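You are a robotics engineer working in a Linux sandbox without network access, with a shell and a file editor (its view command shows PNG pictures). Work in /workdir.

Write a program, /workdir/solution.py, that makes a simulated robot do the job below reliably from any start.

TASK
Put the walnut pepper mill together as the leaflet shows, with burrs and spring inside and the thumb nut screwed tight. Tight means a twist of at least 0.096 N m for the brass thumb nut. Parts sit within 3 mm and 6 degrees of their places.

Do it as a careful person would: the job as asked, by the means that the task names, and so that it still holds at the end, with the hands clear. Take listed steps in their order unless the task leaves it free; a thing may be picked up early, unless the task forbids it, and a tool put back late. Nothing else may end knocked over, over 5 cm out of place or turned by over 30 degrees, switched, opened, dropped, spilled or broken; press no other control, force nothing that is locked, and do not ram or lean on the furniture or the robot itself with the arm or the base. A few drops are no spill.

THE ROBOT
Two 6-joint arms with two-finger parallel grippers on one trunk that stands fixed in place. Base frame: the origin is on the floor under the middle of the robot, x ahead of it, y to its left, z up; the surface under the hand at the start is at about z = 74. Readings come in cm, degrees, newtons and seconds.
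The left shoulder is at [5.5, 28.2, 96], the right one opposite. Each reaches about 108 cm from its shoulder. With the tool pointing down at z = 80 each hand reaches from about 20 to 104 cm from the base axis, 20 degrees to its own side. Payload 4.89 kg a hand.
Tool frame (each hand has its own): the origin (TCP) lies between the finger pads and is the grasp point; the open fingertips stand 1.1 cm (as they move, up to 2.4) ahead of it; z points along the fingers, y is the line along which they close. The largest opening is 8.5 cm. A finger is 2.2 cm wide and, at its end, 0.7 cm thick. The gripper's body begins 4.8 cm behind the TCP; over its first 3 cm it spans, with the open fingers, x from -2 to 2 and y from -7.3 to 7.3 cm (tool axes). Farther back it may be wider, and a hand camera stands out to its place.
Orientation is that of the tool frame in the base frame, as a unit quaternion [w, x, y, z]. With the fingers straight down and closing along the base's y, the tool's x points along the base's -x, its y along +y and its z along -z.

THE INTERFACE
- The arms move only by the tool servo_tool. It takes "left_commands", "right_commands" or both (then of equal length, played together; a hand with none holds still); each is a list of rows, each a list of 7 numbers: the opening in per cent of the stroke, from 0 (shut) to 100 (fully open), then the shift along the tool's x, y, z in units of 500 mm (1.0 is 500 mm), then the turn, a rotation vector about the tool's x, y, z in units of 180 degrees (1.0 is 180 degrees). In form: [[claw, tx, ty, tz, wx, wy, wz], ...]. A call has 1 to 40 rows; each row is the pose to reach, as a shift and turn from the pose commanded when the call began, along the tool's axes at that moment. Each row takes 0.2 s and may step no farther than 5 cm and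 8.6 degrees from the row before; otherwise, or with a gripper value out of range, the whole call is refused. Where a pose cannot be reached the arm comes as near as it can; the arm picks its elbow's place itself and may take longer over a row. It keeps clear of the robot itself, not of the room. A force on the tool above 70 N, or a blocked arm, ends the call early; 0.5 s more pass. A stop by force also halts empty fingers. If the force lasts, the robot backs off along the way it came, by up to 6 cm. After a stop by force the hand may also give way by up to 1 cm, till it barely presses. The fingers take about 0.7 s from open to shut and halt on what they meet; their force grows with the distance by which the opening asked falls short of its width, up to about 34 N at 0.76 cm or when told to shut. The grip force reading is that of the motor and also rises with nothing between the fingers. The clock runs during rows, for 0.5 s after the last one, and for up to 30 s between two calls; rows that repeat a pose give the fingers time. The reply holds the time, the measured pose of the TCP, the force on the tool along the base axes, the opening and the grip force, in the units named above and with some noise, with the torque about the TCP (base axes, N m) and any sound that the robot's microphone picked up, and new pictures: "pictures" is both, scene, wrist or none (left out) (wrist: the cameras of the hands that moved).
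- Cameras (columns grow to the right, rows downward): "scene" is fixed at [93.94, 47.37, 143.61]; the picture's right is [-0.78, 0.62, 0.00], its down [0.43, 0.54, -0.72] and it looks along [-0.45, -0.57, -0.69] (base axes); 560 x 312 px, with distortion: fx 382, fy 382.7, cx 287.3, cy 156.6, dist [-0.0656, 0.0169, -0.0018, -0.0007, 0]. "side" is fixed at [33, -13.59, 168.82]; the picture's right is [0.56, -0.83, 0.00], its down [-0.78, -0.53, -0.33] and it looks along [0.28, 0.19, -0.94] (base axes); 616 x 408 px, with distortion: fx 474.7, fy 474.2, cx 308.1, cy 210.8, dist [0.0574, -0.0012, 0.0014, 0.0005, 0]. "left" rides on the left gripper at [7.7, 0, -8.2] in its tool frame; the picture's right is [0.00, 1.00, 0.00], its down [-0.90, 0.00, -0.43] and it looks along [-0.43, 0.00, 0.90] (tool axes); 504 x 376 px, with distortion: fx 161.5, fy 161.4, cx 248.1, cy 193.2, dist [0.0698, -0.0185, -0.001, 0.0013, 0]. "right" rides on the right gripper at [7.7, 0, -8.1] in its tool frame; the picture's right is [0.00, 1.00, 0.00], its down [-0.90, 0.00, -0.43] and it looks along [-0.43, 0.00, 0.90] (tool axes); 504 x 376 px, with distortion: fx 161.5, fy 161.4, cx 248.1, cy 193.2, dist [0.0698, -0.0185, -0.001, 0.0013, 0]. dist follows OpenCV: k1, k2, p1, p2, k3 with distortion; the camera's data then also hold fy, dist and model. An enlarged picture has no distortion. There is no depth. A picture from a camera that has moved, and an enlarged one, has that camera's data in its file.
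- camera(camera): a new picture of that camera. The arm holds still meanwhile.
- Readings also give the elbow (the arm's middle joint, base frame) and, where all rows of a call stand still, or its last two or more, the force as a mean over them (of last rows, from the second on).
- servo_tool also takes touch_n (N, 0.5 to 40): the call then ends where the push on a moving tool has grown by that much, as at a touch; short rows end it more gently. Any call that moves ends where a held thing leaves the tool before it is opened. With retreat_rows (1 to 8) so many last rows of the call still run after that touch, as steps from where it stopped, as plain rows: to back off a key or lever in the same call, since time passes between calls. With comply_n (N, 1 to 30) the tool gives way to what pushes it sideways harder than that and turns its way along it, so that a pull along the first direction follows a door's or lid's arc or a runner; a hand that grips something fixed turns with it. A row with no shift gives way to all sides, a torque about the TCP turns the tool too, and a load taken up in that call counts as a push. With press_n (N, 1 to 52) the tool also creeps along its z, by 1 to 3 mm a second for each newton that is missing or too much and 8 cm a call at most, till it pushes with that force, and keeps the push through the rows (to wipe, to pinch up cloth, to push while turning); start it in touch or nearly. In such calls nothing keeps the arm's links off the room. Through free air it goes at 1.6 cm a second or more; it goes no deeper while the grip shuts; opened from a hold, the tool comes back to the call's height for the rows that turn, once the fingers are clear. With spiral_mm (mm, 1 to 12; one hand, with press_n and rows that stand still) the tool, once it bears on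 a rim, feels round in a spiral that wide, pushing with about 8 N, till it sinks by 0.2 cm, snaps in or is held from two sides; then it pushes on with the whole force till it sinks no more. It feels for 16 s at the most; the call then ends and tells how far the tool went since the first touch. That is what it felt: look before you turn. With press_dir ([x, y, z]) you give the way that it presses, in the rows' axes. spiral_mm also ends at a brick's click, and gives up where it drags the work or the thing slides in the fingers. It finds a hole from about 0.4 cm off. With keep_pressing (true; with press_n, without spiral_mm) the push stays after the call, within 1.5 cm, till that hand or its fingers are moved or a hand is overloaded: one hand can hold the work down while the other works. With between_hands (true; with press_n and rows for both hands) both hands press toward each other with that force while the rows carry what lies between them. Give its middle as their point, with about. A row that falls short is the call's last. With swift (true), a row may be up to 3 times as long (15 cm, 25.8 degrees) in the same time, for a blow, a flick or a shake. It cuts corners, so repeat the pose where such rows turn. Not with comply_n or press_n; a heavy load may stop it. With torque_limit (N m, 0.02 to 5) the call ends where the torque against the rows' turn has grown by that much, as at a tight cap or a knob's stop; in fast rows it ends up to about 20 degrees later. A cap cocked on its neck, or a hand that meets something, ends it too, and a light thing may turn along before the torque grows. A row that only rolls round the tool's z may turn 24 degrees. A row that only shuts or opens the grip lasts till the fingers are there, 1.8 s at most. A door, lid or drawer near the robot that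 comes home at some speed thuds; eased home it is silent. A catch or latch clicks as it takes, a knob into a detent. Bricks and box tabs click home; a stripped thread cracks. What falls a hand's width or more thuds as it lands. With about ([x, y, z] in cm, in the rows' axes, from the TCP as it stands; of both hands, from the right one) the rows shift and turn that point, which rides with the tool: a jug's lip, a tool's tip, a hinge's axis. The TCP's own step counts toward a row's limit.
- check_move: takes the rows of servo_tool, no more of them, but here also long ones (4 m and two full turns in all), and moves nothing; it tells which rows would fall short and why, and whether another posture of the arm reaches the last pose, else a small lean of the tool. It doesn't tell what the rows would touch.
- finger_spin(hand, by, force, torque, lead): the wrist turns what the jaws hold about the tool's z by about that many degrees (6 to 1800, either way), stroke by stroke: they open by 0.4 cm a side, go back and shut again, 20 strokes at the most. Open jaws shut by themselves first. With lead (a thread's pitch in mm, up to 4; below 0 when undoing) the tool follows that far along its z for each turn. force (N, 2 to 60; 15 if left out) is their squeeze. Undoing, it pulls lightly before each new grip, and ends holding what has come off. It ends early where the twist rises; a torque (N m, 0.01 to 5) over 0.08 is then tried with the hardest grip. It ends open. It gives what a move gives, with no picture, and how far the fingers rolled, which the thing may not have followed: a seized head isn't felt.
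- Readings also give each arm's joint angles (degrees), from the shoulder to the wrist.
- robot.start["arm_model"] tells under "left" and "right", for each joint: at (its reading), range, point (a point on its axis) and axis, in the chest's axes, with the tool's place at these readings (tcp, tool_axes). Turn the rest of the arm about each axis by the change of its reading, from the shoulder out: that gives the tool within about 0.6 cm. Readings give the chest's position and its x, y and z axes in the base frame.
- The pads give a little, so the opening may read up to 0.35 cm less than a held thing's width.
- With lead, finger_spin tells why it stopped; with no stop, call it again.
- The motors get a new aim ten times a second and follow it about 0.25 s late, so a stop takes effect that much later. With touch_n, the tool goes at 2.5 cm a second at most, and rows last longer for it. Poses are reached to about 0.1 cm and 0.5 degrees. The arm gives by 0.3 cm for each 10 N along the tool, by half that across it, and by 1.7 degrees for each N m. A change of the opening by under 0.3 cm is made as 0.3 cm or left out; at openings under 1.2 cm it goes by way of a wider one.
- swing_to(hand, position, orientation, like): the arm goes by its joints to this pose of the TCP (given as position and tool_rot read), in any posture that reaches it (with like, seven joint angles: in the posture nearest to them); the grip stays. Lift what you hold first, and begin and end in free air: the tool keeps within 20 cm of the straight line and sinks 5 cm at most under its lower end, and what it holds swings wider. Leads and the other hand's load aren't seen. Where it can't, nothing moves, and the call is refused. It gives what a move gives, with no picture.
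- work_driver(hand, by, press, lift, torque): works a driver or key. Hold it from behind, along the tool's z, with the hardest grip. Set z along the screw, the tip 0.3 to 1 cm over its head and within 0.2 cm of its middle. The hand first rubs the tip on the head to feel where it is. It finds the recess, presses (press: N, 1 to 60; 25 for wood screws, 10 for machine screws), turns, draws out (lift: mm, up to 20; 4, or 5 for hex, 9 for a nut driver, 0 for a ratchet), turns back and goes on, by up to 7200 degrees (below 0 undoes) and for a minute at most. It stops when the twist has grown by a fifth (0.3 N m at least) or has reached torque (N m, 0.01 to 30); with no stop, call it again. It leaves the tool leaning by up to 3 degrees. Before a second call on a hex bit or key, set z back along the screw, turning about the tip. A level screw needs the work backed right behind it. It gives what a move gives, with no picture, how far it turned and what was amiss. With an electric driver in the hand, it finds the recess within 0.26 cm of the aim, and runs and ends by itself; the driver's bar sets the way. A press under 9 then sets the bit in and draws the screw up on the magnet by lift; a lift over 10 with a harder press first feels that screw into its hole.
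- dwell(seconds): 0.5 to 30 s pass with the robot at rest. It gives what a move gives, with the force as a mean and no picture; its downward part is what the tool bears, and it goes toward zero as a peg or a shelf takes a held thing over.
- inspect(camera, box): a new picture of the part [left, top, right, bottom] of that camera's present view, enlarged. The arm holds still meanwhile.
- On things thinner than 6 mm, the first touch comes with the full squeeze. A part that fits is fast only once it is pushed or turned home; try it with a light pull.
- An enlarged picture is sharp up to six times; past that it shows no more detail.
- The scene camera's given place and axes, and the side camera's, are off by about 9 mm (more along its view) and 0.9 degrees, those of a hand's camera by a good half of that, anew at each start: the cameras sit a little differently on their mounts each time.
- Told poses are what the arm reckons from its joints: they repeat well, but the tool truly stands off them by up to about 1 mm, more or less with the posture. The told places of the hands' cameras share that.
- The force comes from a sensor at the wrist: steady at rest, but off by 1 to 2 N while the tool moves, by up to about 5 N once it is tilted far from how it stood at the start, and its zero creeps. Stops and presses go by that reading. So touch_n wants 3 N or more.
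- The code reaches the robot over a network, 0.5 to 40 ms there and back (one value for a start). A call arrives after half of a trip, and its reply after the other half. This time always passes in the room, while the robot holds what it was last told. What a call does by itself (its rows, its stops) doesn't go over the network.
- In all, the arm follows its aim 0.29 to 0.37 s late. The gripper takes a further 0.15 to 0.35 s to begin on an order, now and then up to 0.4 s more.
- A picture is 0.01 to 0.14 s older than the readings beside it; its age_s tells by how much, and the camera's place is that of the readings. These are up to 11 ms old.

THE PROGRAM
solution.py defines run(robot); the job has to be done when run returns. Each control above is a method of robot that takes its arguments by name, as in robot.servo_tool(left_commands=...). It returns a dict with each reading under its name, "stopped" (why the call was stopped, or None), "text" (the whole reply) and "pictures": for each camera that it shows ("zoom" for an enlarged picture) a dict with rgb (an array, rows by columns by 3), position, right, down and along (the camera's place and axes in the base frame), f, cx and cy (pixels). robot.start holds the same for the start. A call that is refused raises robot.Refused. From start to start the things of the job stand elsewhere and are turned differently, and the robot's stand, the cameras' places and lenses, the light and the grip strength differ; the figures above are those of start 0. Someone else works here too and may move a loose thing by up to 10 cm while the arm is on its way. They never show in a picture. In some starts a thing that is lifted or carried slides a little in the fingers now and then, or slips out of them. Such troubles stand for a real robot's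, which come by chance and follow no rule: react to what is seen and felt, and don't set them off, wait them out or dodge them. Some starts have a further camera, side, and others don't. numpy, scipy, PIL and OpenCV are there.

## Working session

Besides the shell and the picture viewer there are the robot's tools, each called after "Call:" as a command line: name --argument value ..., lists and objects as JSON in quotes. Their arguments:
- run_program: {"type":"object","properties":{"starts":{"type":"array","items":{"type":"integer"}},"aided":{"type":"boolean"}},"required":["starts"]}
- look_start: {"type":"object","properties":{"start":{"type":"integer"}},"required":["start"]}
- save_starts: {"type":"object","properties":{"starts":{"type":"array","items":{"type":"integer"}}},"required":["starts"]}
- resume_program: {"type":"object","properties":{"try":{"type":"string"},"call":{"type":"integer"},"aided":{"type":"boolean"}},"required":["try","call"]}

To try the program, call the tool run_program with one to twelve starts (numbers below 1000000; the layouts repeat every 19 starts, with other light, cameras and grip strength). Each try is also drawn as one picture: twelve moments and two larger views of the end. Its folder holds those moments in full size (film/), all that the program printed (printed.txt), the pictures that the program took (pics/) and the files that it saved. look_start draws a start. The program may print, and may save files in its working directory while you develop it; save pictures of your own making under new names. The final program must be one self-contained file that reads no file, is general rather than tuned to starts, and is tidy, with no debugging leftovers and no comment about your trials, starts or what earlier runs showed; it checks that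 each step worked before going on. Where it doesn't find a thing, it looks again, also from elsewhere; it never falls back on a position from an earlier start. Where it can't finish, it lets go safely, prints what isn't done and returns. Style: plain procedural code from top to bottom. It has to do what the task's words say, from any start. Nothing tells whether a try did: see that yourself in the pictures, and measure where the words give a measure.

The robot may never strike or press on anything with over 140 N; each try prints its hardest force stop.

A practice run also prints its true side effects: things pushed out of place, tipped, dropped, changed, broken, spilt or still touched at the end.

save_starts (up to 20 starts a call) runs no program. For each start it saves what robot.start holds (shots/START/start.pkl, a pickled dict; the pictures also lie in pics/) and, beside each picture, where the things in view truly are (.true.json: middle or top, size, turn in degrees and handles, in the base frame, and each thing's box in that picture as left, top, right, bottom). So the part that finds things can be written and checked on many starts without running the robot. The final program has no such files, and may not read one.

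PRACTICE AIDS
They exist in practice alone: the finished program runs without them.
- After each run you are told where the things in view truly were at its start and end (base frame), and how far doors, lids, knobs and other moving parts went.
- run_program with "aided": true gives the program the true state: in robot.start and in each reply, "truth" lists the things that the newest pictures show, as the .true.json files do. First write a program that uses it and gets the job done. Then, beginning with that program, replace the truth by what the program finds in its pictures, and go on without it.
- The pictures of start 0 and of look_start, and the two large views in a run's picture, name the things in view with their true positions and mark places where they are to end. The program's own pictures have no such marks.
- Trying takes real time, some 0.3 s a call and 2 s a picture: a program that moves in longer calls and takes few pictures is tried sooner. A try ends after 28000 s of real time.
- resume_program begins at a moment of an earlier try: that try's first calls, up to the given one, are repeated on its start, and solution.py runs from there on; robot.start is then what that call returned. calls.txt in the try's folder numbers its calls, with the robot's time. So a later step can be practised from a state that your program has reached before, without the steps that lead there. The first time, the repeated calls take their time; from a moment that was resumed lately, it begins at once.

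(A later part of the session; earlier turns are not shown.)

```bash
cd /workdir/dev; cat p7_work.py
```

```text
# ---------------------------------------------------------------- taking and mounting

def check_load(cell, hand):
    arm = cell["arms"][hand]
    if not width_fits(*arm["load"], arm["width"]):
        raise Trouble("the %s is not in the fingers as it should be" % arm["load"][0])


def measure_part(cell, name, views):
    """Measure a loose part in a far view, or in that and a close one, which has the last word on how it lies."""
    model, expected, close = MODELS[name], cell["parts"][name], len(views) > 1
    reach, favour = (0.5, 0.15) if close else (1.0, 0.5)
    pose = fit_resting(cell, name, views, place(expected, model["middle"]), reach, expected, favour)
    if np.divide(*support([(model, views[-1])], pose, 2.5)) < 0.35:
        cell["mistakes"].append((name, expected[:3, 3]))
        raise lose(cell, name, expected[:3, 3])
    if name == "ring":
        pose = ring_way_up(cell, views if close else [], pose, expected)
    cell["parts"][name] = at_rest(cell, name, pose)


def grasp(cell, name, plan, hands):
    """Close a hand on a part; plan chooses hand, grip and opening.  Gives the hand, or None if no plan holds."""
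    views = []
    for close in (False, True):
        chosen = plan(cell, name, hands)
        if chosen is None:
            return None
        hand, held, opening = chosen
        hands, arm, before = [hand], cell["arms"][hand], cell["parts"][name]
        park(cell, OTHER[hand])
        tool = before @ inverse(held)
        travel(cell, hand, back_off(tool, 3.5) if close else lifted(tool, safe_height(cell, hand, tool)), opening)
        if not on_shaft(cell, name):
            views.append(look(cell, hand, place(before, MODELS[name]["skin"]), 0.6 if close else 1.5))
            measure_part(cell, name, views)
    if angle(before[:3, 2], cell["parts"][name][:3, 2]) > 20:
        return None
    tool = cell["parts"][name] @ inverse(held)
    move(cell, hand, back_off(tool, 2.5), 1.0)
    if move(cell, hand, tool, 0.5, touch_n=6) and np.linalg.norm(arm["pose"][:3, 3] - tool[:3, 3]) > 0.3:
        raise Trouble("the fingers met something on their way to the %s" % name)
    set_jaws(cell, hand, 0)
    if not width_fits(name, held, arm["width"]):
        set_jaws(cell, hand, opening)
        raise lose(cell, name, before[:3, 3])
    arm["load"] = name, held
    del cell["parts"][name]
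    return hand


def take(cell, name, plan, hands=HANDS):
    hand = grasp(cell, name, plan, hands)
    if hand:
        move(cell, hand, shifted(cell["arms"][hand]["aim"], 2.5 * UP), 0.8)
        check_load(cell, hand)
        if not askew(cell["arms"][hand]["load"][1]):
            find_in_hand(cell, hand)
    return hand


def let_go(cell, hand, pose):
    """Open the fingers and lift the hand; the load is then taken to lie at that pose."""
    arm = cell["arms"][hand]
    name, held = arm["load"]
    arm["load"], arm["screwing"], cell["parts"][name] = None, False, pose
    set_jaws(cell, hand, max(arm["width"], grip_width(name, held)) + 1.2)
    rise(cell, hand)


def set_down(cell, hand):
    """Put the load down on a free spot of the board; tells whether it is sure to stay as it was put."""
    name, held = cell["arms"][hand]["load"]
    part = plan_set_down(cell, hand)
    tool = part @ inverse(held)
    travel(cell, hand, shifted(tool, 1.5 * UP))
    move(cell, hand, shifted(tool, -0.05 * UP), 0.1, touch_n=3.5)
    let_go(cell, hand, part)
    tilt = angle(part[:3, 2], UP)
    if 12 < tilt and all(abs(tilt - rest) > 12 for rest in (*TOPPLED.get(name, ()), 180)):
        cell["missing"][name] = part[:3, 3]
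        survey(cell)


def shift(cell, name):
    """Move a part to a handier place or nearer to upright; where no hand can get at it, move what is in the way."""
    parts = cell["parts"]
    near = sorted(parts.keys() - cell["missing"].keys(), key=lambda each: np.linalg.norm((parts[each] - parts[name])[:2, 3]))
    for count, other in itertools.product((1, 3), near[:4]):
        rest = {each: pose for each, pose in parts.items() if each == name or each not in [other, *near[:count]]}
        if plan_shift(dict(cell, parts=rest), name) and plan_shift(cell, other):
            hand = take(cell, other, plan_shift)
            if hand:
                set_down(cell, hand)
            return
    raise Trouble("no hand can get at the %s" % name)


def steer(cell, hand, goal):
    """Bring the tool to a pose as closely as the arm can, correcting by its readings."""
    arm = cell["arms"][hand]
    move(cell, hand, goal, 1.0)
    for _ in range(3):
        miss = goal[:3, 3] - arm["pose"][:3, 3]
        if np.hypot(*miss[:2]) < 0.05:
            break
        aim = shifted(arm["aim"], miss * [1, 1, 0])
        servo(cell, hand, [shifted(aim, 0.3 * UP), aim, aim])


def sight_seat(cell, hand):
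    """Hover by the shaft and measure it and the load; gives the load's pose if it could sink to the foot's underside."""
    name, held = cell["arms"][hand]["load"]
    mill, choices = cell["parts"]["mill"], {}
    for spin, worth in seat_ratings(cell, hand, name, held, range(0, 360, 90 if name in KEYED else 15)).items():
        tool = spins(mill, [spin])[0] @ inverse(held)
        if name == "crank" and "nut" in cell["parts"]:
            to_nut = place(inverse(mill), cell["parts"]["nut"][:3, 3])
            worth -= max(level(spin) @ to_nut, 0) * 100 / np.linalg.norm(to_nut) ** 3
        choices[spin] = worth, lifted(tool, safe_height(cell, hand, tool))
    if not choices:
        raise Trouble("the %s can't be brought to its seat with this grip" % name)
    spin, views = views_of_mill(cell, hand, choices, 0.4, place(mill, MODELS["foot"]["skin"]))
    check_load(cell, hand)
    fit_mill(cell, views)
    find_in_hand(cell, hand)
    return spins(cell["parts"]["mill"], [spin])[0]


def lowest_release(cell, hand, tool):
    """How far down the shaft the hand can bring its load before it would touch the mill."""
    arm = cell["arms"][hand]
    name, points = arm["load"][0], place(cell["parts"]["mill"], MODELS["mill"]["edges"][:, :3])
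    for height in SEAT[name] + np.arange(0, 1.6, 0.05):
        above = [shifted(tool, (height + more) * UP) for more in (0, 1, 3, 6)]
        if all(posture(arm, pose, 4) and clearance(cell, gripper_boxes(pose, arm["width"]),
                                                    (points, np.ones(len(points)))) > 0.1 for pose in above):
            return height
    raise Trouble("the %s can't be brought down to its seat with this grip" % name)


def sweep(cell, hand, pose, axis, by):
    """Turn the load about the shaft to either side of a pose, as far as the arm can, and back to it."""
    angles = by * np.r_[np.linspace(0, -1, 6), np.linspace(-1, 1, 11), np.linspace(1, 0, 6), 0]
    poses = [turned(pose, spin * UP, axis) for spin in angles]
    things = obstacles(cell, hand, ["mill"])
    servo(cell, hand, [pose for pose in poses if room_at(cell, hand, pose, 2.0, things, leeway=4) > 0.1] or [pose])


def thread(cell, hand, seat, hops):
    """Lower the load down the shaft by touch; tells whether it got to its seat.

    Where it catches, it is lifted a little and tried close by.  A square hole is turned to and fro on the shaft's
    shoulder till it drops on, and then once more through its play, which leaves the shaft true to it.
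    """
    arm = cell["arms"][hand]
    name, held = arm["load"]
    tool = seat @ inverse(held)
    goal, slack = (SEAT[name] + 0.1, 0.6) if name == "nut" else (lowest_release(cell, hand, tool), 0.22)
    travel(cell, hand, lifted(tool, safe_height(cell, hand, tool)))
    steer(cell, hand, shifted(tool, (SHAFT_TOP + 0.4) * UP))
    centred = shifted(arm["aim"], (tool[2, 3] - arm["aim"][2, 3]) * UP)
    for count, hop in enumerate(hops):
        line = shifted(centred, turn([0, 0, heading_of(tool[:3, 0])]) @ hop)
        if count:
            move(cell, hand, shifted(arm["aim"], 0.4 * UP), 0.2)
            move(cell, hand, shifted(line, (arm["aim"][2, 3] - line[2, 3]) * UP))
        reached = lower(cell, hand, line, max(goal, SHOULDER - 0.6), 0.1)
        if name in KEYED and abs(reached - SHOULDER) < 0.4:
            sweep(cell, hand, shifted(line, (reached - 0.15) * UP), seat[:3, 3], KEY_PLAY * (1 + count % 3))
            reached = lower(cell, hand, line, SHOULDER - 0.6, 0.1)
        if reached < SHOULDER - 0.4:
            if name in KEYED:
                sweep(cell, hand, arm["aim"], seat[:3, 3], KEY_PLAY)
            if lower(cell, hand, line, goal + 1.2, 0.5) < goal + 1.4:
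                lower(cell, hand, line, goal, 0.1)
        check_load(cell, hand)
        if arm["pose"][2, 3] - line[2, 3] < goal + slack + 0.03 * count:
            return True
    return False


def lower(cell, hand, line, height, step):
    """Feel the way down till the load is at that height over the foot's underside; gives the height reached."""
    arm = cell["arms"][hand]
    if height < arm["aim"][2, 3] - line[2, 3]:
        move(cell, hand, shifted(line, height * UP), step, touch_n=4)
    return arm["pose"][2, 3] - line[2, 3]


def bring_to_seat(cell, hand):
    """Thread the load on the shaft, measuring anew and searching wider where it won't go; gives its pose."""
    name = cell["arms"][hand]["load"][0]
    for radius, first in ((0.12, 0), (0.25, 0), (0.18, 45)):
        seat = sight_seat(cell, hand)
        if thread(cell, hand, seat, [np.zeros(3)] + [radius * level(first + way) for way in (0, 180, 90, 270)]):
            if name in KEYED:
                cell["parts"]["mill"] = seat
            return seat @ frame(SEAT[name] * UP)
    raise Trouble("the %s catches on the shaft" % name)


def confirm(cell, hand, name):
    """See that a part is on its seat, and count it as part of the mill."""
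    height = find_on_shaft(cell, hand, name)
    if height is None:
        cell["parts"].pop(name, None)
        raise lose(cell, name, cell["parts"]["mill"][:3, 3] + [5, 0, 0], "is not on the shaft")
    cell["missing"].pop(name, None)
    if height > dict(spring=0.7, crank=0.6).get(name, 0.27):
        raise Trouble("the %s has not gone down to its seat" % name)
    part, mill = cell["parts"].pop(name), cell["parts"]["mill"]
    if name == "crank":
        cell["parts"]["mill"] = frame(mill[:3, 3], turn([0, 0, heading_of(part[:3, 0])]))
    cell["done"].append(name)
    MODELS["mill"] = mill_model(cell["done"])
    print("the %s is on" % name)


# ---------------------------------------------------------------- the nut

def steady_mill(cell, hand):
    """Slide the open fingers round the foot and shut them."""
    arm, (_, tool) = cell["arms"][hand], plan_hold(cell, hand)
    park(cell, OTHER[hand])
    travel(cell, hand, stand_off(tool, 8), STROKE)
    arm["steadies"] = True
    if move(cell, hand, tool, 0.5, touch_n=6) and np.linalg.norm(arm["pose"][:3, 3] - tool[:3, 3]) > 0.3:
        raise lose(cell, "mill", cell["parts"]["mill"][:3, 3])
    set_jaws(cell, hand, WIDTH["mill"] + 0.6)
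    set_jaws(cell, hand, 0)
    if abs(arm["width"] - WIDTH["mill"]) > 0.45:
        raise lose(cell, "mill", cell["parts"]["mill"][:3, 3])


def leave_mill(cell, hand):
    arm = cell["arms"][hand]
    set_jaws(cell, hand, STROKE)
    move(cell, hand, stand_off(arm["aim"], 8), 1.0)
    arm["steadies"] = False


def spin_nut(cell, hand, by):
    """Turn the nut stroke by stroke and roll the open hand back; tells whether the twist rose."""
    arm = cell["arms"][hand]
    reply = control(cell, "finger_spin", hand=hand, by=by, force=20, torque=1.9 * TIGHT, lead=PITCH_MM * np.sign(by))
    arm["aim"], roll = arm["pose"], reply[hand + "_joint angles"][6] * arm["side"]
    set_jaws(cell, hand, WIDTH["nut"] + 1.0)
    servo(cell, hand, spins(arm["aim"], np.linspace(0, roll, 2 + int(abs(roll) / 8))))
    return bool(reply["stopped"])


def twist_felt(cell, hand):
    return np.mean([control(cell, "dwell", seconds=0.5)[hand + "_wrist_torque"][2] for _ in range(5)])


def prove_twist(cell, hand):
    """Turn the nut on in small steps with the hardest grip; gives the twist that it has stood."""
    arm = cell["arms"][hand]
    at_ease, twists = twist_felt(cell, hand), [0.0]
    set_jaws(cell, hand, 0)
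    check_load(cell, hand)
    while len(twists) < 7 and twists[-1] < 1.5 * TIGHT:
        servo(cell, hand, spins(arm["aim"], (2, 2)))
        twists.append(twist_felt(cell, hand) - at_ease)
    set_jaws(cell, hand, WIDTH["nut"] + 1.0)
    return max(twists)


def screw_down(cell, hand):
    """Run the nut down its thread and tighten it; a nut that binds early is backed off and started again."""
    arm = cell["arms"][hand]
    for count in range(8):
        bound = spin_nut(cell, hand, 1080)
        height = (arm["pose"] @ arm["load"][1])[2, 3] - cell["parts"]["mill"][2, 3]
        if bound or count >= 2:
            if bound and height > SEAT["nut"] + 0.35 and count < 4:
                spin_nut(cell, hand, -180)
                continue
            twist = prove_twist(cell, hand)
            if twist > 1.3 * TIGHT:
                print("the nut stands a twist of %.2f N m" % twist)
                return
    raise Trouble("the nut does not come tight")


def fasten(cell):
    """One hand steadies the foot while the other puts the nut on and screws it tight."""
    hands = [hand for hand in HANDS if plan_hold(cell, OTHER[hand])]
    if not hands:
        return shift(cell, "mill")
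    if on_shaft(cell, "nut"):
        steady_mill(cell, OTHER[hands[0]])
        hand = grasp(cell, "nut", plan_mount, hands[:1])
        if hand is None:
            raise Trouble("no hand can get at the nut")
    else:
        if plan_mount(cell, "nut", hands) is None:
            return shift(cell, "nut")
        hand = take(cell, "nut", plan_mount, hands)
        if hand is None:
            return
        steady_mill(cell, OTHER[hand])
        bring_to_seat(cell, hand)
    cell["arms"][hand]["screwing"] = True
    screw_down(cell, hand)
    let_go(cell, hand, cell["parts"]["mill"] @ frame(SEAT["nut"] * UP))
    park(cell, hand)
    leave_mill(cell, OTHER[hand])
    park(cell, OTHER[hand])
    confirm(cell, hand, "nut")
```

```bash
cd /workdir/dev; cat lg.sh; cat r6.py | head -40; ls /workdir; ls /workdir/* | head -60; cat dry.py
```

```text
#!/bin/bash
# lg.sh RUN T0 T1 : compact log between robot times
awk -v a=$2 -v b=$3 '$1>=a && $1<=b' /workdir/runs/$1*/log.txt | grep -v " view \|dwell" | sed "s/servo_tool/st/; s/; the command.*//; s/ {}//; s/{'touch_n': \([0-9.]*\)}/t\1/; s/ T \[[^]]*\]//; s/(.* hand): the force on the tool changed by as much as was asked/TOUCH/" | cut -c1-${4:-150}
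_print=print
def print(*a):
    log('PRINT',*a)
    if not (str(a[0]).startswith('the ') and str(a[0]).endswith(' is on')): _print('%.0f #%d'%(D['t'],D['calls']),*a)
_advance=advance
def advance(cell,name):
    checkpoint(cell,name); return _advance(cell,name)
_overview=overview
def overview(cell,hand,middle):
    D['nosave']=1
    try: v=_overview(cell,hand,middle)
    finally: D['nosave']=0
    save_view(v,'mos_%d'%D['calls'],board=cell['board'],covered=np.packbits(v['rgb'].sum(2)>0),arms=cell['arms']); return v
_guesses=guesses
def guesses(*a):
    D['quiet']=1; g=_guesses(*a); D['quiet']=0
    log('guesses',' '.join('%s %.0f %s t%.0f;'%(n,w,np.round(place(p,MODELS[n]['middle']),1),angle(p[:3,2],UP)) for w,n,p,v in g)); return g
_fit_resting=fit_resting
def fit_resting(cell,name,views,*a):
    q=D.get('quiet'); D['quiet']=1; p=_fit_resting(cell,name,views,*a); D['quiet']=q
    if not q:
        s=np.divide(*support([(MODELS[name],v) for v in views],p))
        log('   rest',name,[v['id'] for v in views],'%.2f'%s,p[:3,3],'z',p[:3,2],'yaw %.1f'%heading_of(p[:3,0]))
        D.setdefault('fits',[]).append((name if name!='mill' else MODELS[name]['solids'],[(v.get('id'),v['pose']) for v in views],p,s))
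    return p
def wrapped(fn):
    def f(cell,*a):
        r=fn(cell,*a); log('==',fn.__name__,[x for x in a if isinstance(x,(str,float))],'->',r if np.ndim(r)==0 else ''); return r
    return f
for _n in ('find_on_shaft','lowest_release','shift','calibrate','prove_twist','spin_nut','stands_well','thread','lower'): globals()[_n]=wrapped(globals()[_n])
_teeth=teeth_showing
def teeth_showing(*a):
    r=_teeth(*a); log('teeth',r); return r
dev
dump.py
pics
runs
shots
solution.py
start0
/workdir/dump.py
/workdir/solution.py

/workdir/dev:
ba.py
cals.pkl
ck_embed.py
d1.txt
d2.txt
d3.txt
dbg.py
dry.py
dv.py
e1.py
e2.py
e3.py
e4.py
e5.py
fcals.pkl
fitshape.py
lg.sh
lib0.py
log.txt
meas.py
mk.sh
mkres.py
nuts.pkl
o1.txt
o2.txt
old1
p0_head.py
p1_models.py
p2_fit.py
p3_arm.py
p4_look.py
p5_survey.py
p6_handle.py
p7_work.py
p8_main.py
prof.out
r1.py
r2.py
r3.py
r4.py
r5.py
r6.py
rp.py
sf.py
sheet.py
t1.py
t10.py
t11.py
t12.py
t13.py
t14.py
t15.py
t16.py
t17.py
t18.py
# kinematic dry run: fake robot, perfect perception
import sys,json
exec(open('dv.py').read())
import builtins
NAMES['mill foot']='mill'
G=globals()
W={}; S={}
def say(*a):
    S['log'].append(' '.join(map(str,a)))
    if S['verbose']: builtins.print('%5.0f'%S['t'],*a)
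G['print']=lambda *a: say('PRINT',*a)
def layout(k,rng):
    st=L(f'../shots/{k}/start.pkl'); T={}
    for f in glob.glob(f'../shots/{k}/pics/*.true.json'):
        j=json.load(open(f)); j=j['things'] if isinstance(j,dict) else j
        for t in j: T[t['name']]=t
    b=T['grey plastic board']; board=frame(b['centre'][:2]+[b['foot_top_z'][1]],turn([0,0,b['yaw']+90])); c=dict(board=board)
    parts={}
    for n,t in T.items():
        if n not in NAMES: continue
        n=NAMES[n]; p=truth_pose(t)
        if t['tilt']>5:
            mid=np.array(t['centre'])
            if t['tilt']<40:
                l=place(inverse(board),mid); out=board[:3,0]*np.sign(l[0]) if abs(l[0])/14>abs(l[1])/28 else board[:3,1]*np.sign(l[1])
                rot=turn(np.cross(UP,out)*t['tilt'])@turn([0,0,t['yaw']])
            else: rot=turn(level(rng.uniform(0,360))*t['tilt'])
            p=frame(mid-rot@MODELS[n]['middle'],rot)
        parts[n]=at_rest(c,n,p)
    return st,board,parts
def fall(n,pose,rng):
    tilt=angle(pose[:3,2],UP); half=MODELS[n]['half']; steep=np.degrees(np.arctan2(half[:2].max(),half[2]))
    if n=='crank': steep=50
    rests=[0,*TOPPLED.get(n,()),180]
    if tilt<steep-3: r=0
    else: r=min(rests[1:],key=lambda r:abs(r-tilt)) if len(rests)>2 else (0 if tilt<88 else 180)
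    if n=='spring' and r==180: pose=pose@frame(2.4*UP,turn([180,0,0])); r=0; tilt=180-tilt
    ax=unit(np.cross(UP,pose[:3,2])) if 0.01<tilt<179.99 else np.array([1.,0,0])
    pose=turned(pose,ax*(r-tilt),place(pose,MODELS[n]['middle']))
    return at_rest(S,n,pose)
class Fake:
    class Refused(Exception): pass
    def __init__(s,st):
        s.start=st; s.arms={h:make_arm(st,h) for h in HANDS}
    def reply(s,stopped=None):
        r=dict(stopped=stopped,text='',time=S['t'])
        for h,a in s.arms.items():
            x,y,z,w=Rotation.from_matrix(a['pose'][:3,:3]).as_quat(); stn=posture(a,a['pose'],12)
            r.update({h+'_position':list(a['pose'][:3,3]),h+'_tool_rot':[w,x,y,z],h+'_grip_width':a['width'],h+'_wrist_torque':[0,0,S.get('tw',0)],h+'_joint angles':[0]*7})
        return r
    def dwell(s,seconds): S['t']+=seconds; return s.reply()
    def finger_spin(s,hand,by,**k): S['t']+=60; S['spun']=S.get('spun',0)+by; return s.reply('tight' if S['spun']>2000 else None)
    def servo_tool(s,touch_n=None,**k):
        (key,rows),=k.items(); hand=key[:-9]; a=s.arms[hand]; assert 1<=len(rows)<=40
        start=prev=a['pose']; S['calls']+=1; S['t']+=.5+.2*len(rows)
        for r in rows:
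            p=start@frame(np.array(r[1:4])*50,turn(np.array(r[4:])*180)); d=inverse(prev)@p; tv=turn_vector(d[:3,:3])
            if np.linalg.norm(d[:3,3])>5 or np.linalg.norm(tv)>(24 if np.linalg.norm(tv[:2])<.01 and np.linalg.norm(d[:3,3])<.01 else 8.6): say('!! REFUSED step',d[:3,3],tv); raise s.Refused('step')
            prev=p
        if S.get('spun',0)>2000 and a['load'] and a['width']<2.2: S['tw']=S.get('tw',0)+.05
        worst=(9,None)
        for r in rows:
            p=start@frame(np.array(r[1:4])*50,turn(np.array(r[4:])*180)); a['pose']=p; want=r[0]/100*STROKE
            if posture(a,p,8) is None: say('!! posture',hand,p[:3,3])
            if a['load']:
                n,held=a['load']
                if want>a['width']+.3:
                    pose=p@held; a['load']=None; a['width']=want
                    if n!='mill' and np.linalg.norm((pose-W['mill'])[:2,3])<.8:
                        say('seated',n,'from',np.round(pose[2,3]-W['mill'][2,3]-SEAT[n],2)); S['on'][n]=frame([0,0,SEAT[n]],inverse(W['mill'])[:3,:3]@pose[:3,:3])
                    else: W[n]=fall(n,pose,S['rng']); say('put',n,W[n][:3,3],'tilt %.0f -> %.0f'%(angle(pose[:3,2],UP),angle(W[n][:3,2],UP)))
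            elif want<.3 and a['width']>.3:
                a['width']=0
                for n,pose in [(n,W['mill']@q) for n,q in S['on'].items() if n=='nut']+sorted(W.items(),key=lambda e:np.linalg.norm((e[1]@frame(MODELS[e[0]]['middle']*[0,0,1])-p)[:2,3])):
                    if np.linalg.norm(place(inverse(p)@pose,MODELS[n]['core'])-[0,0,1.5],axis=1).min()<(2.2 if n=='barrel' else 1.5):
                        held=inverse(p)@pose; a['width']=grip_width(n,held)
                        if not (n=='mill' and S['cell']['arms'][hand]['steadies']):
                            a['load']=n,held; W.pop(n,None); S['on'].pop(n,None); say('took',n,hand,'tilt %.0f'%angle(pose[:3,2],UP),'lean %.0f'%angle(p[:3,2],-UP))
                        break
            elif want>.3: a['width']=want
            c=dict(board=S['board'],parts={n:q for n,q in W.items() if not(n=='mill' and S['cell']['arms'][hand]['steadies'])},arms=s.arms)
            room=room_at(c,hand,p,a['width'],obstacles(c,hand),leeway=8)
            if -8<room<worst[0]: worst=(room,p[:3,3])
        if worst[0]<-.12: say('!! room %.2f'%worst[0],hand,worst[1],a['load'] and a['load'][0],'w',a['width'])
        a=s.arms[hand]
        if a['load'] and S['rng'].random()<S['slip'] and a['load'][0]!='mill' and not S['cell']['arms'][hand]['screwing'] and abs(a['pose'][2,3]-start[2,3])>.5 and np.linalg.norm((a['pose']-W['mill'])[:2,3])>6:
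            n,held=a['load']; a['load']=None; a['width']=0; W[n]=scatter(n,(a['pose']@held)[:3,3],3); say('SLIP',n,W[n][:3,3],'tilt %.0f'%angle(W[n][:3,2],UP)); return s.reply('left the tool')
        return s.reply()
def scatter(n,near,r):
    rng=S['rng']
    for k in range(1000):
        spot=near+rng.normal(0,r+k/100,3); way=ways_to_lie(dict(board=S['board'],done=[]),n,None,9); way=way[rng.integers(len(way))]; rot=way[rng.integers(len(way))]
        p=at_rest(S,n,frame(spot-rot@MODELS[n]['middle'],rot)); sk=place(p,MODELS[n]['skin']); ob=on_board(S,sk)
        if ob.any()!=ob.all() or place(inverse(S['board']),sk)[:,0].max()>13: continue
        if all(np.linalg.norm(sk[:,None,:2]-place(q,MODELS[m]['skin'])[None,:,:2],axis=2).min()>.5 for m,q in W.items() if m!=n): return p
def find_board(cell):
    S['cell']=cell
    for hand,arm in cell['arms'].items():
        move(cell,hand,lifted(arm['aim'],TABLE+36)); move(cell,hand,frame([62,22*arm['side'],TABLE+36],tool_rot(180)))
        arm['lens']=arm['mount']=inverse(tool_of(cell['robot'].start,hand))@camera_of(cell['robot'].start['pictures'][hand])
    cell['board']=S['board']
def overview(cell,hand,middle):
    park(cell,OTHER[hand]); stand=frame([middle[0]+3.5,middle[1],cell['board'][2,3]+SURVEY_HEIGHT-8],tool_rot(180))
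    while posture(cell['arms'][hand],stand) is None: stand=eased(cell['arms'][hand],stand,.2)
    travel(cell,hand,stand,STROKE); return middle
def guesses(cell,view,names): return [(1,n,W[n],view) for n in names if n in W and np.abs(W[n][:2,3]-view[:2]).max()<20]
def sort_out(found): return {n:p for _,n,p,_ in found}
def look(cell,hand,points,margin=0): S['t']+=1; S['looks']+=1; return dict(blocks=[])
def find_in_hand(cell,hand): cell['arms'][hand]['load']=cell['robot'].arms[hand]['load']
def measure_part(cell,name,views): cell['parts'][name]=W[name]
def fit_mill(cell,views): cell['parts']['mill']=frame(W['mill'][:3,3],turn([0,0,heading_of(cell['parts']['mill'][:3,0])])); W['mill']=cell['parts']['mill']
def find_on_shaft(cell,hand,name):
    mill,arm=cell['parts']['mill'],cell['arms'][hand]
    choices={heading:(0,frame(place(mill,(SHAFT_TOP+6)*UP),tool_rot(heading))) for heading in (180,110,250)}; choices['as it is']=0.5,arm['aim']
    _,views=views_of_mill(cell,hand,choices,0.5,None)
    if len(views)<2: say('one view only',name)
    if name not in S['on']: return None
    cell['parts'][name]=W['mill']@S['on'][name]
    if name=='crank': W['mill']=frame(W['mill'][:3,3],cell['parts'][name][:3,:3]); S['on'][name]=frame(SEAT[name]*UP)
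    return 0.
def dry(k,seed,slip=0.,verbose=False,scramble=0):
    rng=np.random.default_rng(seed); MODELS['mill']=mill_model([]); st,board,parts=layout(k,rng)
    S.clear(); S.update(board=board,t=0,calls=0,looks=0,log=[],verbose=verbose,rng=rng,slip=slip,on={}); W.clear(); W.update(parts)
    for n in rng.permutation(ORDER)[:scramble]: W[n]=scatter(n,W[n][:3,3],4); say('scrambled',n,W[n][:3,3],'tilt %.0f'%angle(W[n][:3,2],UP))
    t=time.time(); run(Fake(st))
    odd=[l for l in S['log'] if l.startswith(('!!','one view')) or l.startswith('PRINT') and not l.endswith((' is on','together','N m','the fingers'))]
    builtins.print(k,seed,S['log'][-1],'| t %.0f calls %d cpu %.0f'%(S['t'],S['calls'],time.time()-t),'moves',' '.join(l.split()[1] for l in S['log'] if l.startswith('put')),'slips',sum(l.startswith('SLIP') for l in S['log']),flush=True)
    for l in list(dict.fromkeys(odd))[:5]: builtins.print('     ',odd.count(l),'x',l)
if __name__=='__main__':
    a=sys.argv[1:]
    for k in eval(a[0]): dry(k%19,k,float(a[1]),bool(int(a[2])),int(a[3]))
```

```bash
cd /workdir/dev; ls /workdir/runs | tail -12; grep -n "finger_spin\|prove_twist\|spin_nut" /workdir/runs/021_start10*/log.txt | cut -c1-330 | head -30; echo; grep -n "finger_spin\|prove_twist\|spin_nut" /workdir/runs/021_start5*/log.txt | cut -c1-330 | head; grep -n "finger_spin\|prove_twist\|spin_nut" /workdir/runs/021_start11*/log.txt | cut -c1-330 | head
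```

```text
020_start11
020_start12
020_start18
020_start2
020_start5
021_start10
021_start11
021_start12
021_start16
021_start18
021_start5
022_start12
534:923.2 #354 finger_spin left 0 {'hand': 'left', 'by': 1080, 'force': 20, 'torque': 0.1824, 'lead': np.float64(0.8)} [61.91  8.14 91.73] F [-0.7, -0.5, 0.7] T [0.07, -0.11, -0.01] w 2.88 j7 -153.6  fingers rolled: 1050.0 | strokes: 7
538:930.1 == spin_nut ['left'] -> False
539:996.4 #358 finger_spin left 0 {'hand': 'left', 'by': 1080, 'force': 20, 'torque': 0.1824, 'lead': np.float64(0.8)} [61.98  8.18 91.39] F [-1.1, -0.2, 0.1] T [0.01, -0.16, 0.0] w 3.04 j7 -149.7  fingers rolled: 1050.0 | strokes: 7
543:1003.0 == spin_nut ['left'] -> False
544:1040.1 #362 finger_spin left 0 {'hand': 'left', 'by': 1080, 'force': 20, 'torque': 0.1824, 'lead': np.float64(0.8)} [61.81  8.22 91.31] F [-1.6, 0.4, 0.7] T [-0.04, -0.24, -0.02] w 3.0 j7 -12.8 the twist at the wrist rose to the torque asked for fingers rolled: 201.0 | strokes: 5 | stopped: the twist at the wrist rose to the
547:1042.7 == spin_nut ['left'] -> True
591:1088.4 == prove_twist ['left'] -> 0.08
592:1101.4 #408 finger_spin left 0 {'hand': 'left', 'by': 1080, 'force': 20, 'torque': 0.1824, 'lead': np.float64(0.8)} [61.85  8.22 91.31] F [-0.8, -0.1, 0.3] T [0.01, -0.12, -0.01] w 2.88 j7 -19.8 the twist at the wrist rose to the torque asked for fingers rolled: 0.0 | strokes: 2 | stopped: the twist at the wrist rose to the 
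595:1104.2 == spin_nut ['left'] -> True
639:1149.9 == prove_twist ['left'] -> 0.06199999999999999
640:1162.5 #454 finger_spin left 0 {'hand': 'left', 'by': 1080, 'force': 20, 'torque': 0.1824, 'lead': np.float64(0.8)} [61.89  8.19 91.32] F [-0.6, 0.3, 0.2] T [-0.03, -0.11, 0.02] w 2.88 j7 -19.6 the twist at the wrist rose to the torque asked for fingers rolled: 0.0 | strokes: 2 | stopped: the twist at the wrist rose to the t
643:1165.3 == spin_nut ['left'] -> True
687:1210.9 == prove_twist ['left'] -> 0.046000000000000006
688:1223.2 #500 finger_spin left 0 {'hand': 'left', 'by': 1080, 'force': 20, 'torque': 0.1824, 'lead': np.float64(0.8)} [61.92  8.17 91.32] F [-1.2, -0.7, 0.3] T [0.1, -0.2, -0.03] w 2.88 j7 -19.4 the twist at the wrist rose to the torque asked for fingers rolled: 0.0 | strokes: 2 | stopped: the twist at the wrist rose to the to
691:1226.0 == spin_nut ['left'] -> True
735:1271.5 == prove_twist ['left'] -> 0.08600000000000001
736:1284.1 #546 finger_spin left 0 {'hand': 'left', 'by': 1080, 'force': 20, 'torque': 0.1824, 'lead': np.float64(0.8)} [61.94  8.15 91.31] F [-1.1, -0.3, 1.7] T [0.04, -0.21, 0.01] w 2.88 j7 -19.0 the twist at the wrist rose to the torque asked for fingers rolled: 1.0 | strokes: 2 | stopped: the twist at the wrist rose to the t
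739:1286.9 == spin_nut ['left'] -> True
783:1332.5 == prove_twist ['left'] -> 0.058
784:1345.1 #592 finger_spin left 0 {'hand': 'left', 'by': 1080, 'force': 20, 'torque': 0.1824, 'lead': np.float64(0.8)} [61.96  8.14 91.3 ] F [-1.4, 0.1, 1.3] T [-0.02, -0.22, 0.0] w 2.88 j7 -19.1 the twist at the wrist rose to the torque asked for fingers rolled: 0.0 | strokes: 2 | stopped: the twist at the wrist rose to the to
787:1347.9 == spin_nut ['left'] -> True
831:1393.6 == prove_twist ['left'] -> 0.05399999999999999
858:1451.3 #658 finger_spin left 0 {'hand': 'left', 'by': 1080, 'force': 20, 'torque': 0.1824, 'lead': np.float64(0.8)} [61.8   7.95 91.91] F [-0.6, 0.5, 0.7] T [-0.08, -0.08, -0.02] w 2.95 j7 -79.5 the twist at the wrist rose to the torque asked for fingers rolled: 0.0 | strokes: 2 | stopped: the twist at the wrist rose to the 
861:1455.5 == spin_nut ['left'] -> True
905:1501.2 == prove_twist ['left'] -> 0.055999999999999994
906:1513.8 #704 finger_spin left 0 {'hand': 'left', 'by': 1080, 'force': 20, 'torque': 0.1824, 'lead': np.float64(0.8)} [61.84  8.06 92.  ] F [-1.5, -0.3, 0.5] T [0.05, -0.23, 0.01] w 2.92 j7 -18.5 the twist at the wrist rose to the torque asked for fingers rolled: 1.0 | strokes: 2 | stopped: the twist at the wrist rose to the t
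909:1516.6 == spin_nut ['left'] -> True
953:1562.4 == prove_twist ['left'] -> 0.07799999999999999
954:1574.7 #750 finger_spin left 0 {'hand': 'left', 'by': 1080, 'force': 20, 'torque': 0.1824, 'lead': np.float64(0.8)} [61.86  8.09 92.01] F [-0.7, 0.2, 0.0] T [-0.03, -0.14, -0.01] w 2.92 j7 -19.1 the twist at the wrist rose to the torque asked for fingers rolled: 0.0 | strokes: 2 | stopped: the twist at the wrist rose to the 
957:1577.5 == spin_nut ['left'] -> True

715:1117.4 #480 finger_spin left 0 {'hand': 'left', 'by': 1080, 'force': 20, 'torque': 0.1824, 'lead': np.float64(0.8)} [62.21  0.33 92.26] F [-0.6, -0.1, 0.1] T [0.01, -0.07, 0.02] w 0.0 j7 30.3 the grip shut on nothing heard: thud | fingers rolled: 150.0 | strokes: 2 | stopped: the grip shut on nothing
718:1121.0 == spin_nut ['left'] -> True
719:1123.5 #483 finger_spin left 0 {'hand': 'left', 'by': -180, 'force': 20, 'torque': 0.1824, 'lead': np.float64(-0.8)} [62.22  0.34 92.26] F [-0.9, 0.7, 0.3] T [-0.11, -0.11, 0.0] w 0.0 j7 0.0 the jaws are shut, and hold nothing fingers rolled: 0.0 | strokes: 0 | stopped: the jaws are shut, and hold nothing
722:1126.4 == spin_nut ['left'] -> True
723:1128.9 #486 finger_spin left 0 {'hand': 'left', 'by': 1080, 'force': 20, 'torque': 0.1824, 'lead': np.float64(0.8)} [62.22  0.34 92.26] F [-0.8, 0.5, -0.2] T [-0.08, -0.11, 0.0] w 0.0 j7 0.0 the jaws are shut, and hold nothing fingers rolled: 0.0 | strokes: 0 | stopped: the jaws are shut, and hold nothing
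726:1131.8 == spin_nut ['left'] -> True
727:1134.6 #489 finger_spin left 0 {'hand': 'left', 'by': -180, 'force': 20, 'torque': 0.1824, 'lead': np.float64(-0.8)} [62.22  0.34 92.26] F [-1.1, 0.6, 0.4] T [-0.09, -0.12, 0.0] w 0.0 j7 0.0 the jaws are shut, and hold nothing fingers rolled: 0.0 | strokes: 0 | stopped: the jaws are shut, and hold nothing
730:1137.5 == spin_nut ['left'] -> True
731:1140.0 #492 finger_spin left 0 {'hand': 'left', 'by': 1080, 'force': 20, 'torque': 0.1824, 'lead': np.float64(0.8)} [62.22  0.34 92.26] F [-0.6, 1.0, -0.1] T [-0.14, -0.08, -0.02] w 0.0 j7 0.0 the jaws are shut, and hold nothing fingers rolled: 0.0 | strokes: 0 | stopped: the jaws are shut, and hold nothing
734:1143.0 == spin_nut ['left'] -> True
620:1135.6 #409 finger_spin right 0 {'hand': 'right', 'by': 1080, 'force': 20, 'torque': 0.1824, 'lead': np.float64(0.8)} [67.05 -9.06 92.13] F [-0.5, -0.3, 0.0] T [0.08, -0.04, 0.0] w 2.92 j7 148.7  fingers rolled: 1050.0 | strokes: 7
624:1142.3 == spin_nut ['right'] -> False
625:1206.8 #413 finger_spin right 0 {'hand': 'right', 'by': 1080, 'force': 20, 'torque': 0.1824, 'lead': np.float64(0.8)} [67.15 -9.06 91.89] F [-0.1, -0.2, -0.6] T [0.05, 0.0, -0.01] w 3.04 j7 149.8  fingers rolled: 1050.0 | strokes: 7
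629:1213.4 == spin_nut ['right'] -> False
630:1249.2 #417 finger_spin right 0 {'hand': 'right', 'by': 1080, 'force': 20, 'torque': 0.1824, 'lead': np.float64(0.8)} [67.18 -9.08 91.82] F [-0.6, -0.1, -0.6] T [0.03, -0.05, -0.02] w 3.0 j7 11.8 the twist at the wrist rose to the torque asked for fingers rolled: 151.0 | strokes: 5 | stopped: the twist at the wrist rose to t
633:1251.8 == spin_nut ['right'] -> True
677:1297.6 == prove_twist ['right'] -> 0.14200000000000002
```

```bash
cd /workdir/dev; ./lg.sh 021_start5 1020 1125 190; echo; sed -n 540,600p /workdir/runs/021_start10*/log.txt | grep -v dwell | cut -c1-170; sed -n 548,590p /workdir/runs/021_start10*/log.txt | grep dwell | sed 's/.*T \[\(.*\)\] w.*/\1/' | awk '{printf "%s ", $3}'
```

```text
1021.3 #436 st left 6 t6 [64.91 18.25 77.88] F [-0.8, 0.6, 0.2] w 3.55 j7 -5.4  
1023.2 #437 st left 3 [64.91 18.25 77.89] F [-0.8, 0.2, 0.4] w 1.95 j7 -5.4  
1024.9 #438 st left 5 [64.92 18.25 80.37] F [-0.5, 0.2, -1.1] w 1.95 j7 -5.4  
1024.9    fit ['nut'] [115] 0.59 [-0.15  0.01  2.73] z [-0.01 -0.   -1.  ] yaw 164.5
1024.9    fit ['nut'] [115] 0.66 [-0.07  0.01  2.81] z [-0.19 -0.   -0.98] yaw 164.1
1028.0 #440 st left 10 [64.88 18.24 95.01] F [-0.5, 0.5, -0.5] w 1.95 j7 -5.3  
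1030.8 #441 st left 11 [ 46.02  46.04 105.13] F [-0.1, 0.4, -0.5] w 1.95 j7 -25.5  
1035.1 #442 st right 17 [65.33 -8.43 94.37] F [-0.8, -2.8, 0.5] w 8.51 j7 60.5  
1042.4 #443 st right 18 t10 [65.31 -8.37 78.04] F [-0.7, -2.3, 0.5] w 8.51 j7 60.7  
1046.7 #444 st right 18 t6 [63.07 -0.72 77.32] F [-0.5, -2.8, 0.0] w 8.51 j7 72.8  
1048.6 #445 st right 3 [63.07 -0.73 77.32] F [-0.6, -3.0, -0.2] w 6.24 j7 72.8  
1050.3 #446 st right 3 [63.08 -0.73 77.32] F [-1.2, -2.8, 3.1] w 5.5 j7 72.7  
1054.2 #447 st left 15 [70.46  2.22 95.04] F [-0.4, 1.1, -0.7] w 1.95 j7 -3.3  
1055.3 #448 st left 2 t10 [70.47  2.23 94.74] F [-0.2, 1.3, -0.2] w 1.95 j7 -3.3  
1056.6 #450 st left 3 [66.44 -6.46 94.74] F [0.1, 0.5, -0.6] w 1.95 j7 4.3  
1056.6    fit ['mill'] [116, 117] 0.41 [62.91  0.06 75.23] z [-0.    0.01  1.  ] yaw 95.5
1056.6    fit ['nut'] [118] 0.63 [-0.02  0.01  2.72] z [-0.18 -0.   -0.98] yaw 164.3
1056.6    fit ['nut'] [118] 0.65 [-0.04  0.01  2.72] z [-0.17 -0.   -0.99] yaw 164.1
1059.3 #453 st left 3 [62.37  0.24 94.67] F [0.4, -0.2, -0.7] w 1.95 j7 0.9  
1060.6 #454 st left 3 [62.38  0.27 93.1 ] F [-0.5, 1.1, 0.5] w 1.95 j7 0.8  
1063.0 #455 st left 14 t4 [62.36  0.27 92.62] F [-0.6, 0.6, 1.2] w 1.95 j7 0.9 stopped in row 9 TOUCH
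1063.0 == lower ['left', 13.95, 0.1] -> 14.751602158250222
1064.5 #456 st left 4 [62.36  0.26 92.95] F [-0.3, 0.1, -0.7] w 1.95 j7 0.9  
1065.5 #457 st left 2 [62.37  0.26 92.95] F [-0.1, 0.4, -0.8] w 1.95 j7 0.3  
1067.6 #458 st left 14 t4 [62.35  0.39 92.59] F [-0.7, 0.9, 1.0] w 1.95 j7 0.3 stopped in row 8 TOUCH
1067.6 == lower ['left', 13.95, 0.1] -> 14.72160215825022
1069.1 #459 st left 4 [62.4   0.33 92.96] F [-1.0, 1.2, -0.3] w 1.95 j7 0.3  
1070.1 #460 st left 2 [62.55  0.19 92.96] F [-0.6, 0.7, -0.7] w 1.95 j7 0.8  
1072.1 #461 st left 13 t4 [62.57  0.22 92.62] F [-0.5, 0.4, 0.7] w 1.95 j7 0.8 stopped in row 7 TOUCH
1072.1 == lower ['left', 13.95, 0.1] -> 14.751602158250222
1073.5 #462 st left 4 [62.55  0.22 92.99] F [-0.5, 1.0, -0.8] w 1.95 j7 0.8  
1074.6 #463 st left 2 [62.37  0.11 93.08] F [-0.2, 0.7, -0.4] w 1.95 j7 0.4  
1076.8 #464 st left 14 t4 [62.36  0.1  92.58] F [-0.7, 1.0, 0.7] w 1.95 j7 0.4 stopped in row 8 TOUCH
1076.8 == lower ['left', 13.95, 0.1] -> 14.711602158250216
1078.3 #465 st left 4 [62.36  0.13 92.96] F [-1.4, 0.1, -1.0] w 1.95 j7 0.4  
1079.4 #466 st left 2 [62.45  0.4  92.96] F [-1.0, -0.2, -0.5] w 1.95 j7 0.7  
1081.3 #467 st left 13 t4 [62.44  0.41 92.6 ] F [-0.8, 0.5, 0.8] w 1.95 j7 0.7 stopped in row 7 TOUCH
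1081.3 == lower ['left', 13.95, 0.1] -> 14.731602158250212
1081.3 == thread ['left'] -> False
1082.6 #468 st left 2 [62.47  0.4  94.63] F [-0.4, 0.8, -0.5] w 1.95 j7 0.7  
1083.9 #469 st left 3 [66.47 -6.49 94.65] F [-0.6, 0.8, -0.7] w 1.95 j7 4.3  
1085.2 #471 st left 3 [70.54  2.16 94.66] F [-0.8, 0.0, -0.7] w 1.95 j7 -3.3  
1085.2    fit ['mill'] [119, 120] 0.41 [62.94  0.09 75.25] z [-0.    0.01  1.  ] yaw 95.4
1085.2    fit ['nut'] [121] 0.62 [-0.07  0.01  2.8 ] z [-0.18 -0.   -0.98] yaw 163.9
1085.2    fit ['nut'] [121] 0.62 [-0.07  0.01  2.8 ] z [-0.18 -0.   -0.98] yaw 163.9
1087.9 #474 st left 3 [62.42  0.36 94.74] F [-0.2, 0.1, -0.7] w 1.95 j7 -0.1  
1089.1 #475 st left 3 [62.44  0.34 93.2 ] F [0.3, 1.1, -0.5] w 1.95 j7 -0.1  
1091.6 #476 st left 14 t4 [62.44  0.33 92.62] F [-1.0, 0.7, 1.1] w 1.95 j7 -0.1 stopped in row 10 TOUCH
1091.6 == lower ['left', 13.95, 0.1] -> 14.616231318032831
1093.1 #477 st left 4 [62.44  0.3  93.01] F [0.0, 0.4, 0.1] w 1.95 j7 -0.1  
1094.2 #478 st left 2 [62.19  0.45 92.99] F [-0.5, 0.2, -0.6] w 1.95 j7 -0.1  
1096.4 #479 st left 12 t4 [62.1   0.42 92.49] F [-0.4, 0.3, 0.9] w 1.95 j7 -0.1 stopped in row 9 TOUCH
1096.4 == lower ['left', 13.95, 0.1] -> 14.486231318032821
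1096.4 == thread ['left'] -> True
1117.4 #480 finger_spin left 0 {'hand': 'left', 'by': 1080, 'force': 20, 'torque': 0.1824, 'lead': np.float64(0.8)} [62.21  0.33 92.26] F [-0.6, -0.1, 0.1] w 0.0 j7 30.3 the grip shut on not
1119.3 #481 st left 3 [62.21  0.33 92.26] F [-0.4, 0.0, -0.1] w 3.01 j7 30.3  
1121.0 #482 st left 5 [62.22  0.34 92.26] F [-0.6, 0.4, 0.1] w 3.01 j7 0.0  
1121.0 == spin_nut ['left'] -> True
1123.5 #483 finger_spin left 0 {'hand': 'left', 'by': -180, 'force': 20, 'torque': 0.1824, 'lead': np.float64(-0.8)} [62.22  0.34 92.26] F [-0.9, 0.7, 0.3] w 0.0 j7 0.0 the jaws are shut, an

997.6 #359 servo_tool left 3 {} [61.98  8.18 91.4 ] F [-1.0, -0.1, 0.0] T [-0.01, -0.15, -0.01] w 3.04 j7 -149.7  
1001.9 #360 servo_tool left 18 {} [62.    8.2  91.39] F [-0.6, -0.2, 0.5] T [0.01, -0.12, -0.01] w 3.04 j7 -15.9  
1003.0 #361 servo_tool left 2 {} [62.    8.21 91.38] F [-1.0, 0.5, 0.9] T [-0.08, -0.14, 0.0] w 3.04 j7 -0.2  
1003.0 == spin_nut ['left'] -> False
1040.1 #362 finger_spin left 0 {'hand': 'left', 'by': 1080, 'force': 20, 'torque': 0.1824, 'lead': np.float64(0.8)} [61.81  8.22 91.31] F [-1.6, 0.4, 0.7] T [-0.04, -0.24
1041.4 #363 servo_tool left 3 {} [61.81  8.22 91.31] F [-1.4, 0.6, 0.7] T [-0.08, -0.21, -0.02] w 3.0 j7 -12.8  
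1042.7 #364 servo_tool left 3 {} [61.82  8.22 91.31] F [-1.3, 0.0, 0.1] T [0.0, -0.2, -0.01] w 3.0 j7 -0.2  
1042.7 == spin_nut ['left'] -> True
1049.7 #370 servo_tool left 3 {} [61.81  8.21 91.32] F [-1.6, -0.4, 0.8] T [-0.05, -0.2, 0.0] w 1.96 j7 -0.3  
1050.8 #371 servo_tool left 2 {} [61.82  8.2  91.32] F [-1.1, 0.2, 0.4] T [-0.06, -0.16, 0.04] w 1.96 j7 -1.9  
1056.9 #377 servo_tool left 2 {} [61.82  8.2  91.32] F [-0.2, 0.6, 0.4] T [-0.1, -0.05, 0.04] w 1.96 j7 -4.0  
1063.1 #383 servo_tool left 2 {} [61.83  8.2  91.32] F [-1.0, 0.1, 0.7] T [-0.02, -0.16, 0.03] w 1.96 j7 -5.9  
1069.3 #389 servo_tool left 2 {} [61.83  8.2  91.32] F [-0.4, -0.1, 0.6] T [-0.01, -0.08, 0.02] w 1.92 j7 -8.0  
1075.5 #395 servo_tool left 2 {} [61.83  8.21 91.32] F [-0.9, -0.2, 0.4] T [0.02, -0.16, 0.05] w 1.96 j7 -10.0  
1081.7 #401 servo_tool left 2 {} [61.83  8.21 91.31] F [-1.1, -0.2, 0.4] T [0.0, -0.16, 0.1] w 1.96 j7 -12.0  
1088.4 #407 servo_tool left 3 {} [61.83  8.21 91.31] F [-1.2, 0.0, 0.6] T [-0.01, -0.18, 0.0] w 3.0 j7 -12.1  
1088.4 == prove_twist ['left'] -> 0.08
1101.4 #408 finger_spin left 0 {'hand': 'left', 'by': 1080, 'force': 20, 'torque': 0.1824, 'lead': np.float64(0.8)} [61.85  8.22 91.31] F [-0.8, -0.1, 0.3] T [0.01, -0.12
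1102.7 #409 servo_tool left 3 {} [61.85  8.22 91.31] F [-0.7, 0.0, 0.5] T [0.01, -0.11, -0.02] w 2.88 j7 -19.8  
1104.2 #410 servo_tool left 4 {} [61.85  8.22 91.31] F [-1.4, 0.2, 0.3] T [-0.03, -0.21, -0.01] w 2.88 j7 0.2  
1104.2 == spin_nut ['left'] -> True
-0.01 -0.01 -0.01 -0.01 -0.02 0.03 0.01 0.02 0.0 0.01 0.02 0.02 0.01 0.0 0.0 0.01 0.01 0.0 0.0 0.0 0.02 0.02 0.01 0.01 0.01 0.02 0.01 0.0 0.0 0.0 0.08 0.08 0.07 0.05 0.06 
```

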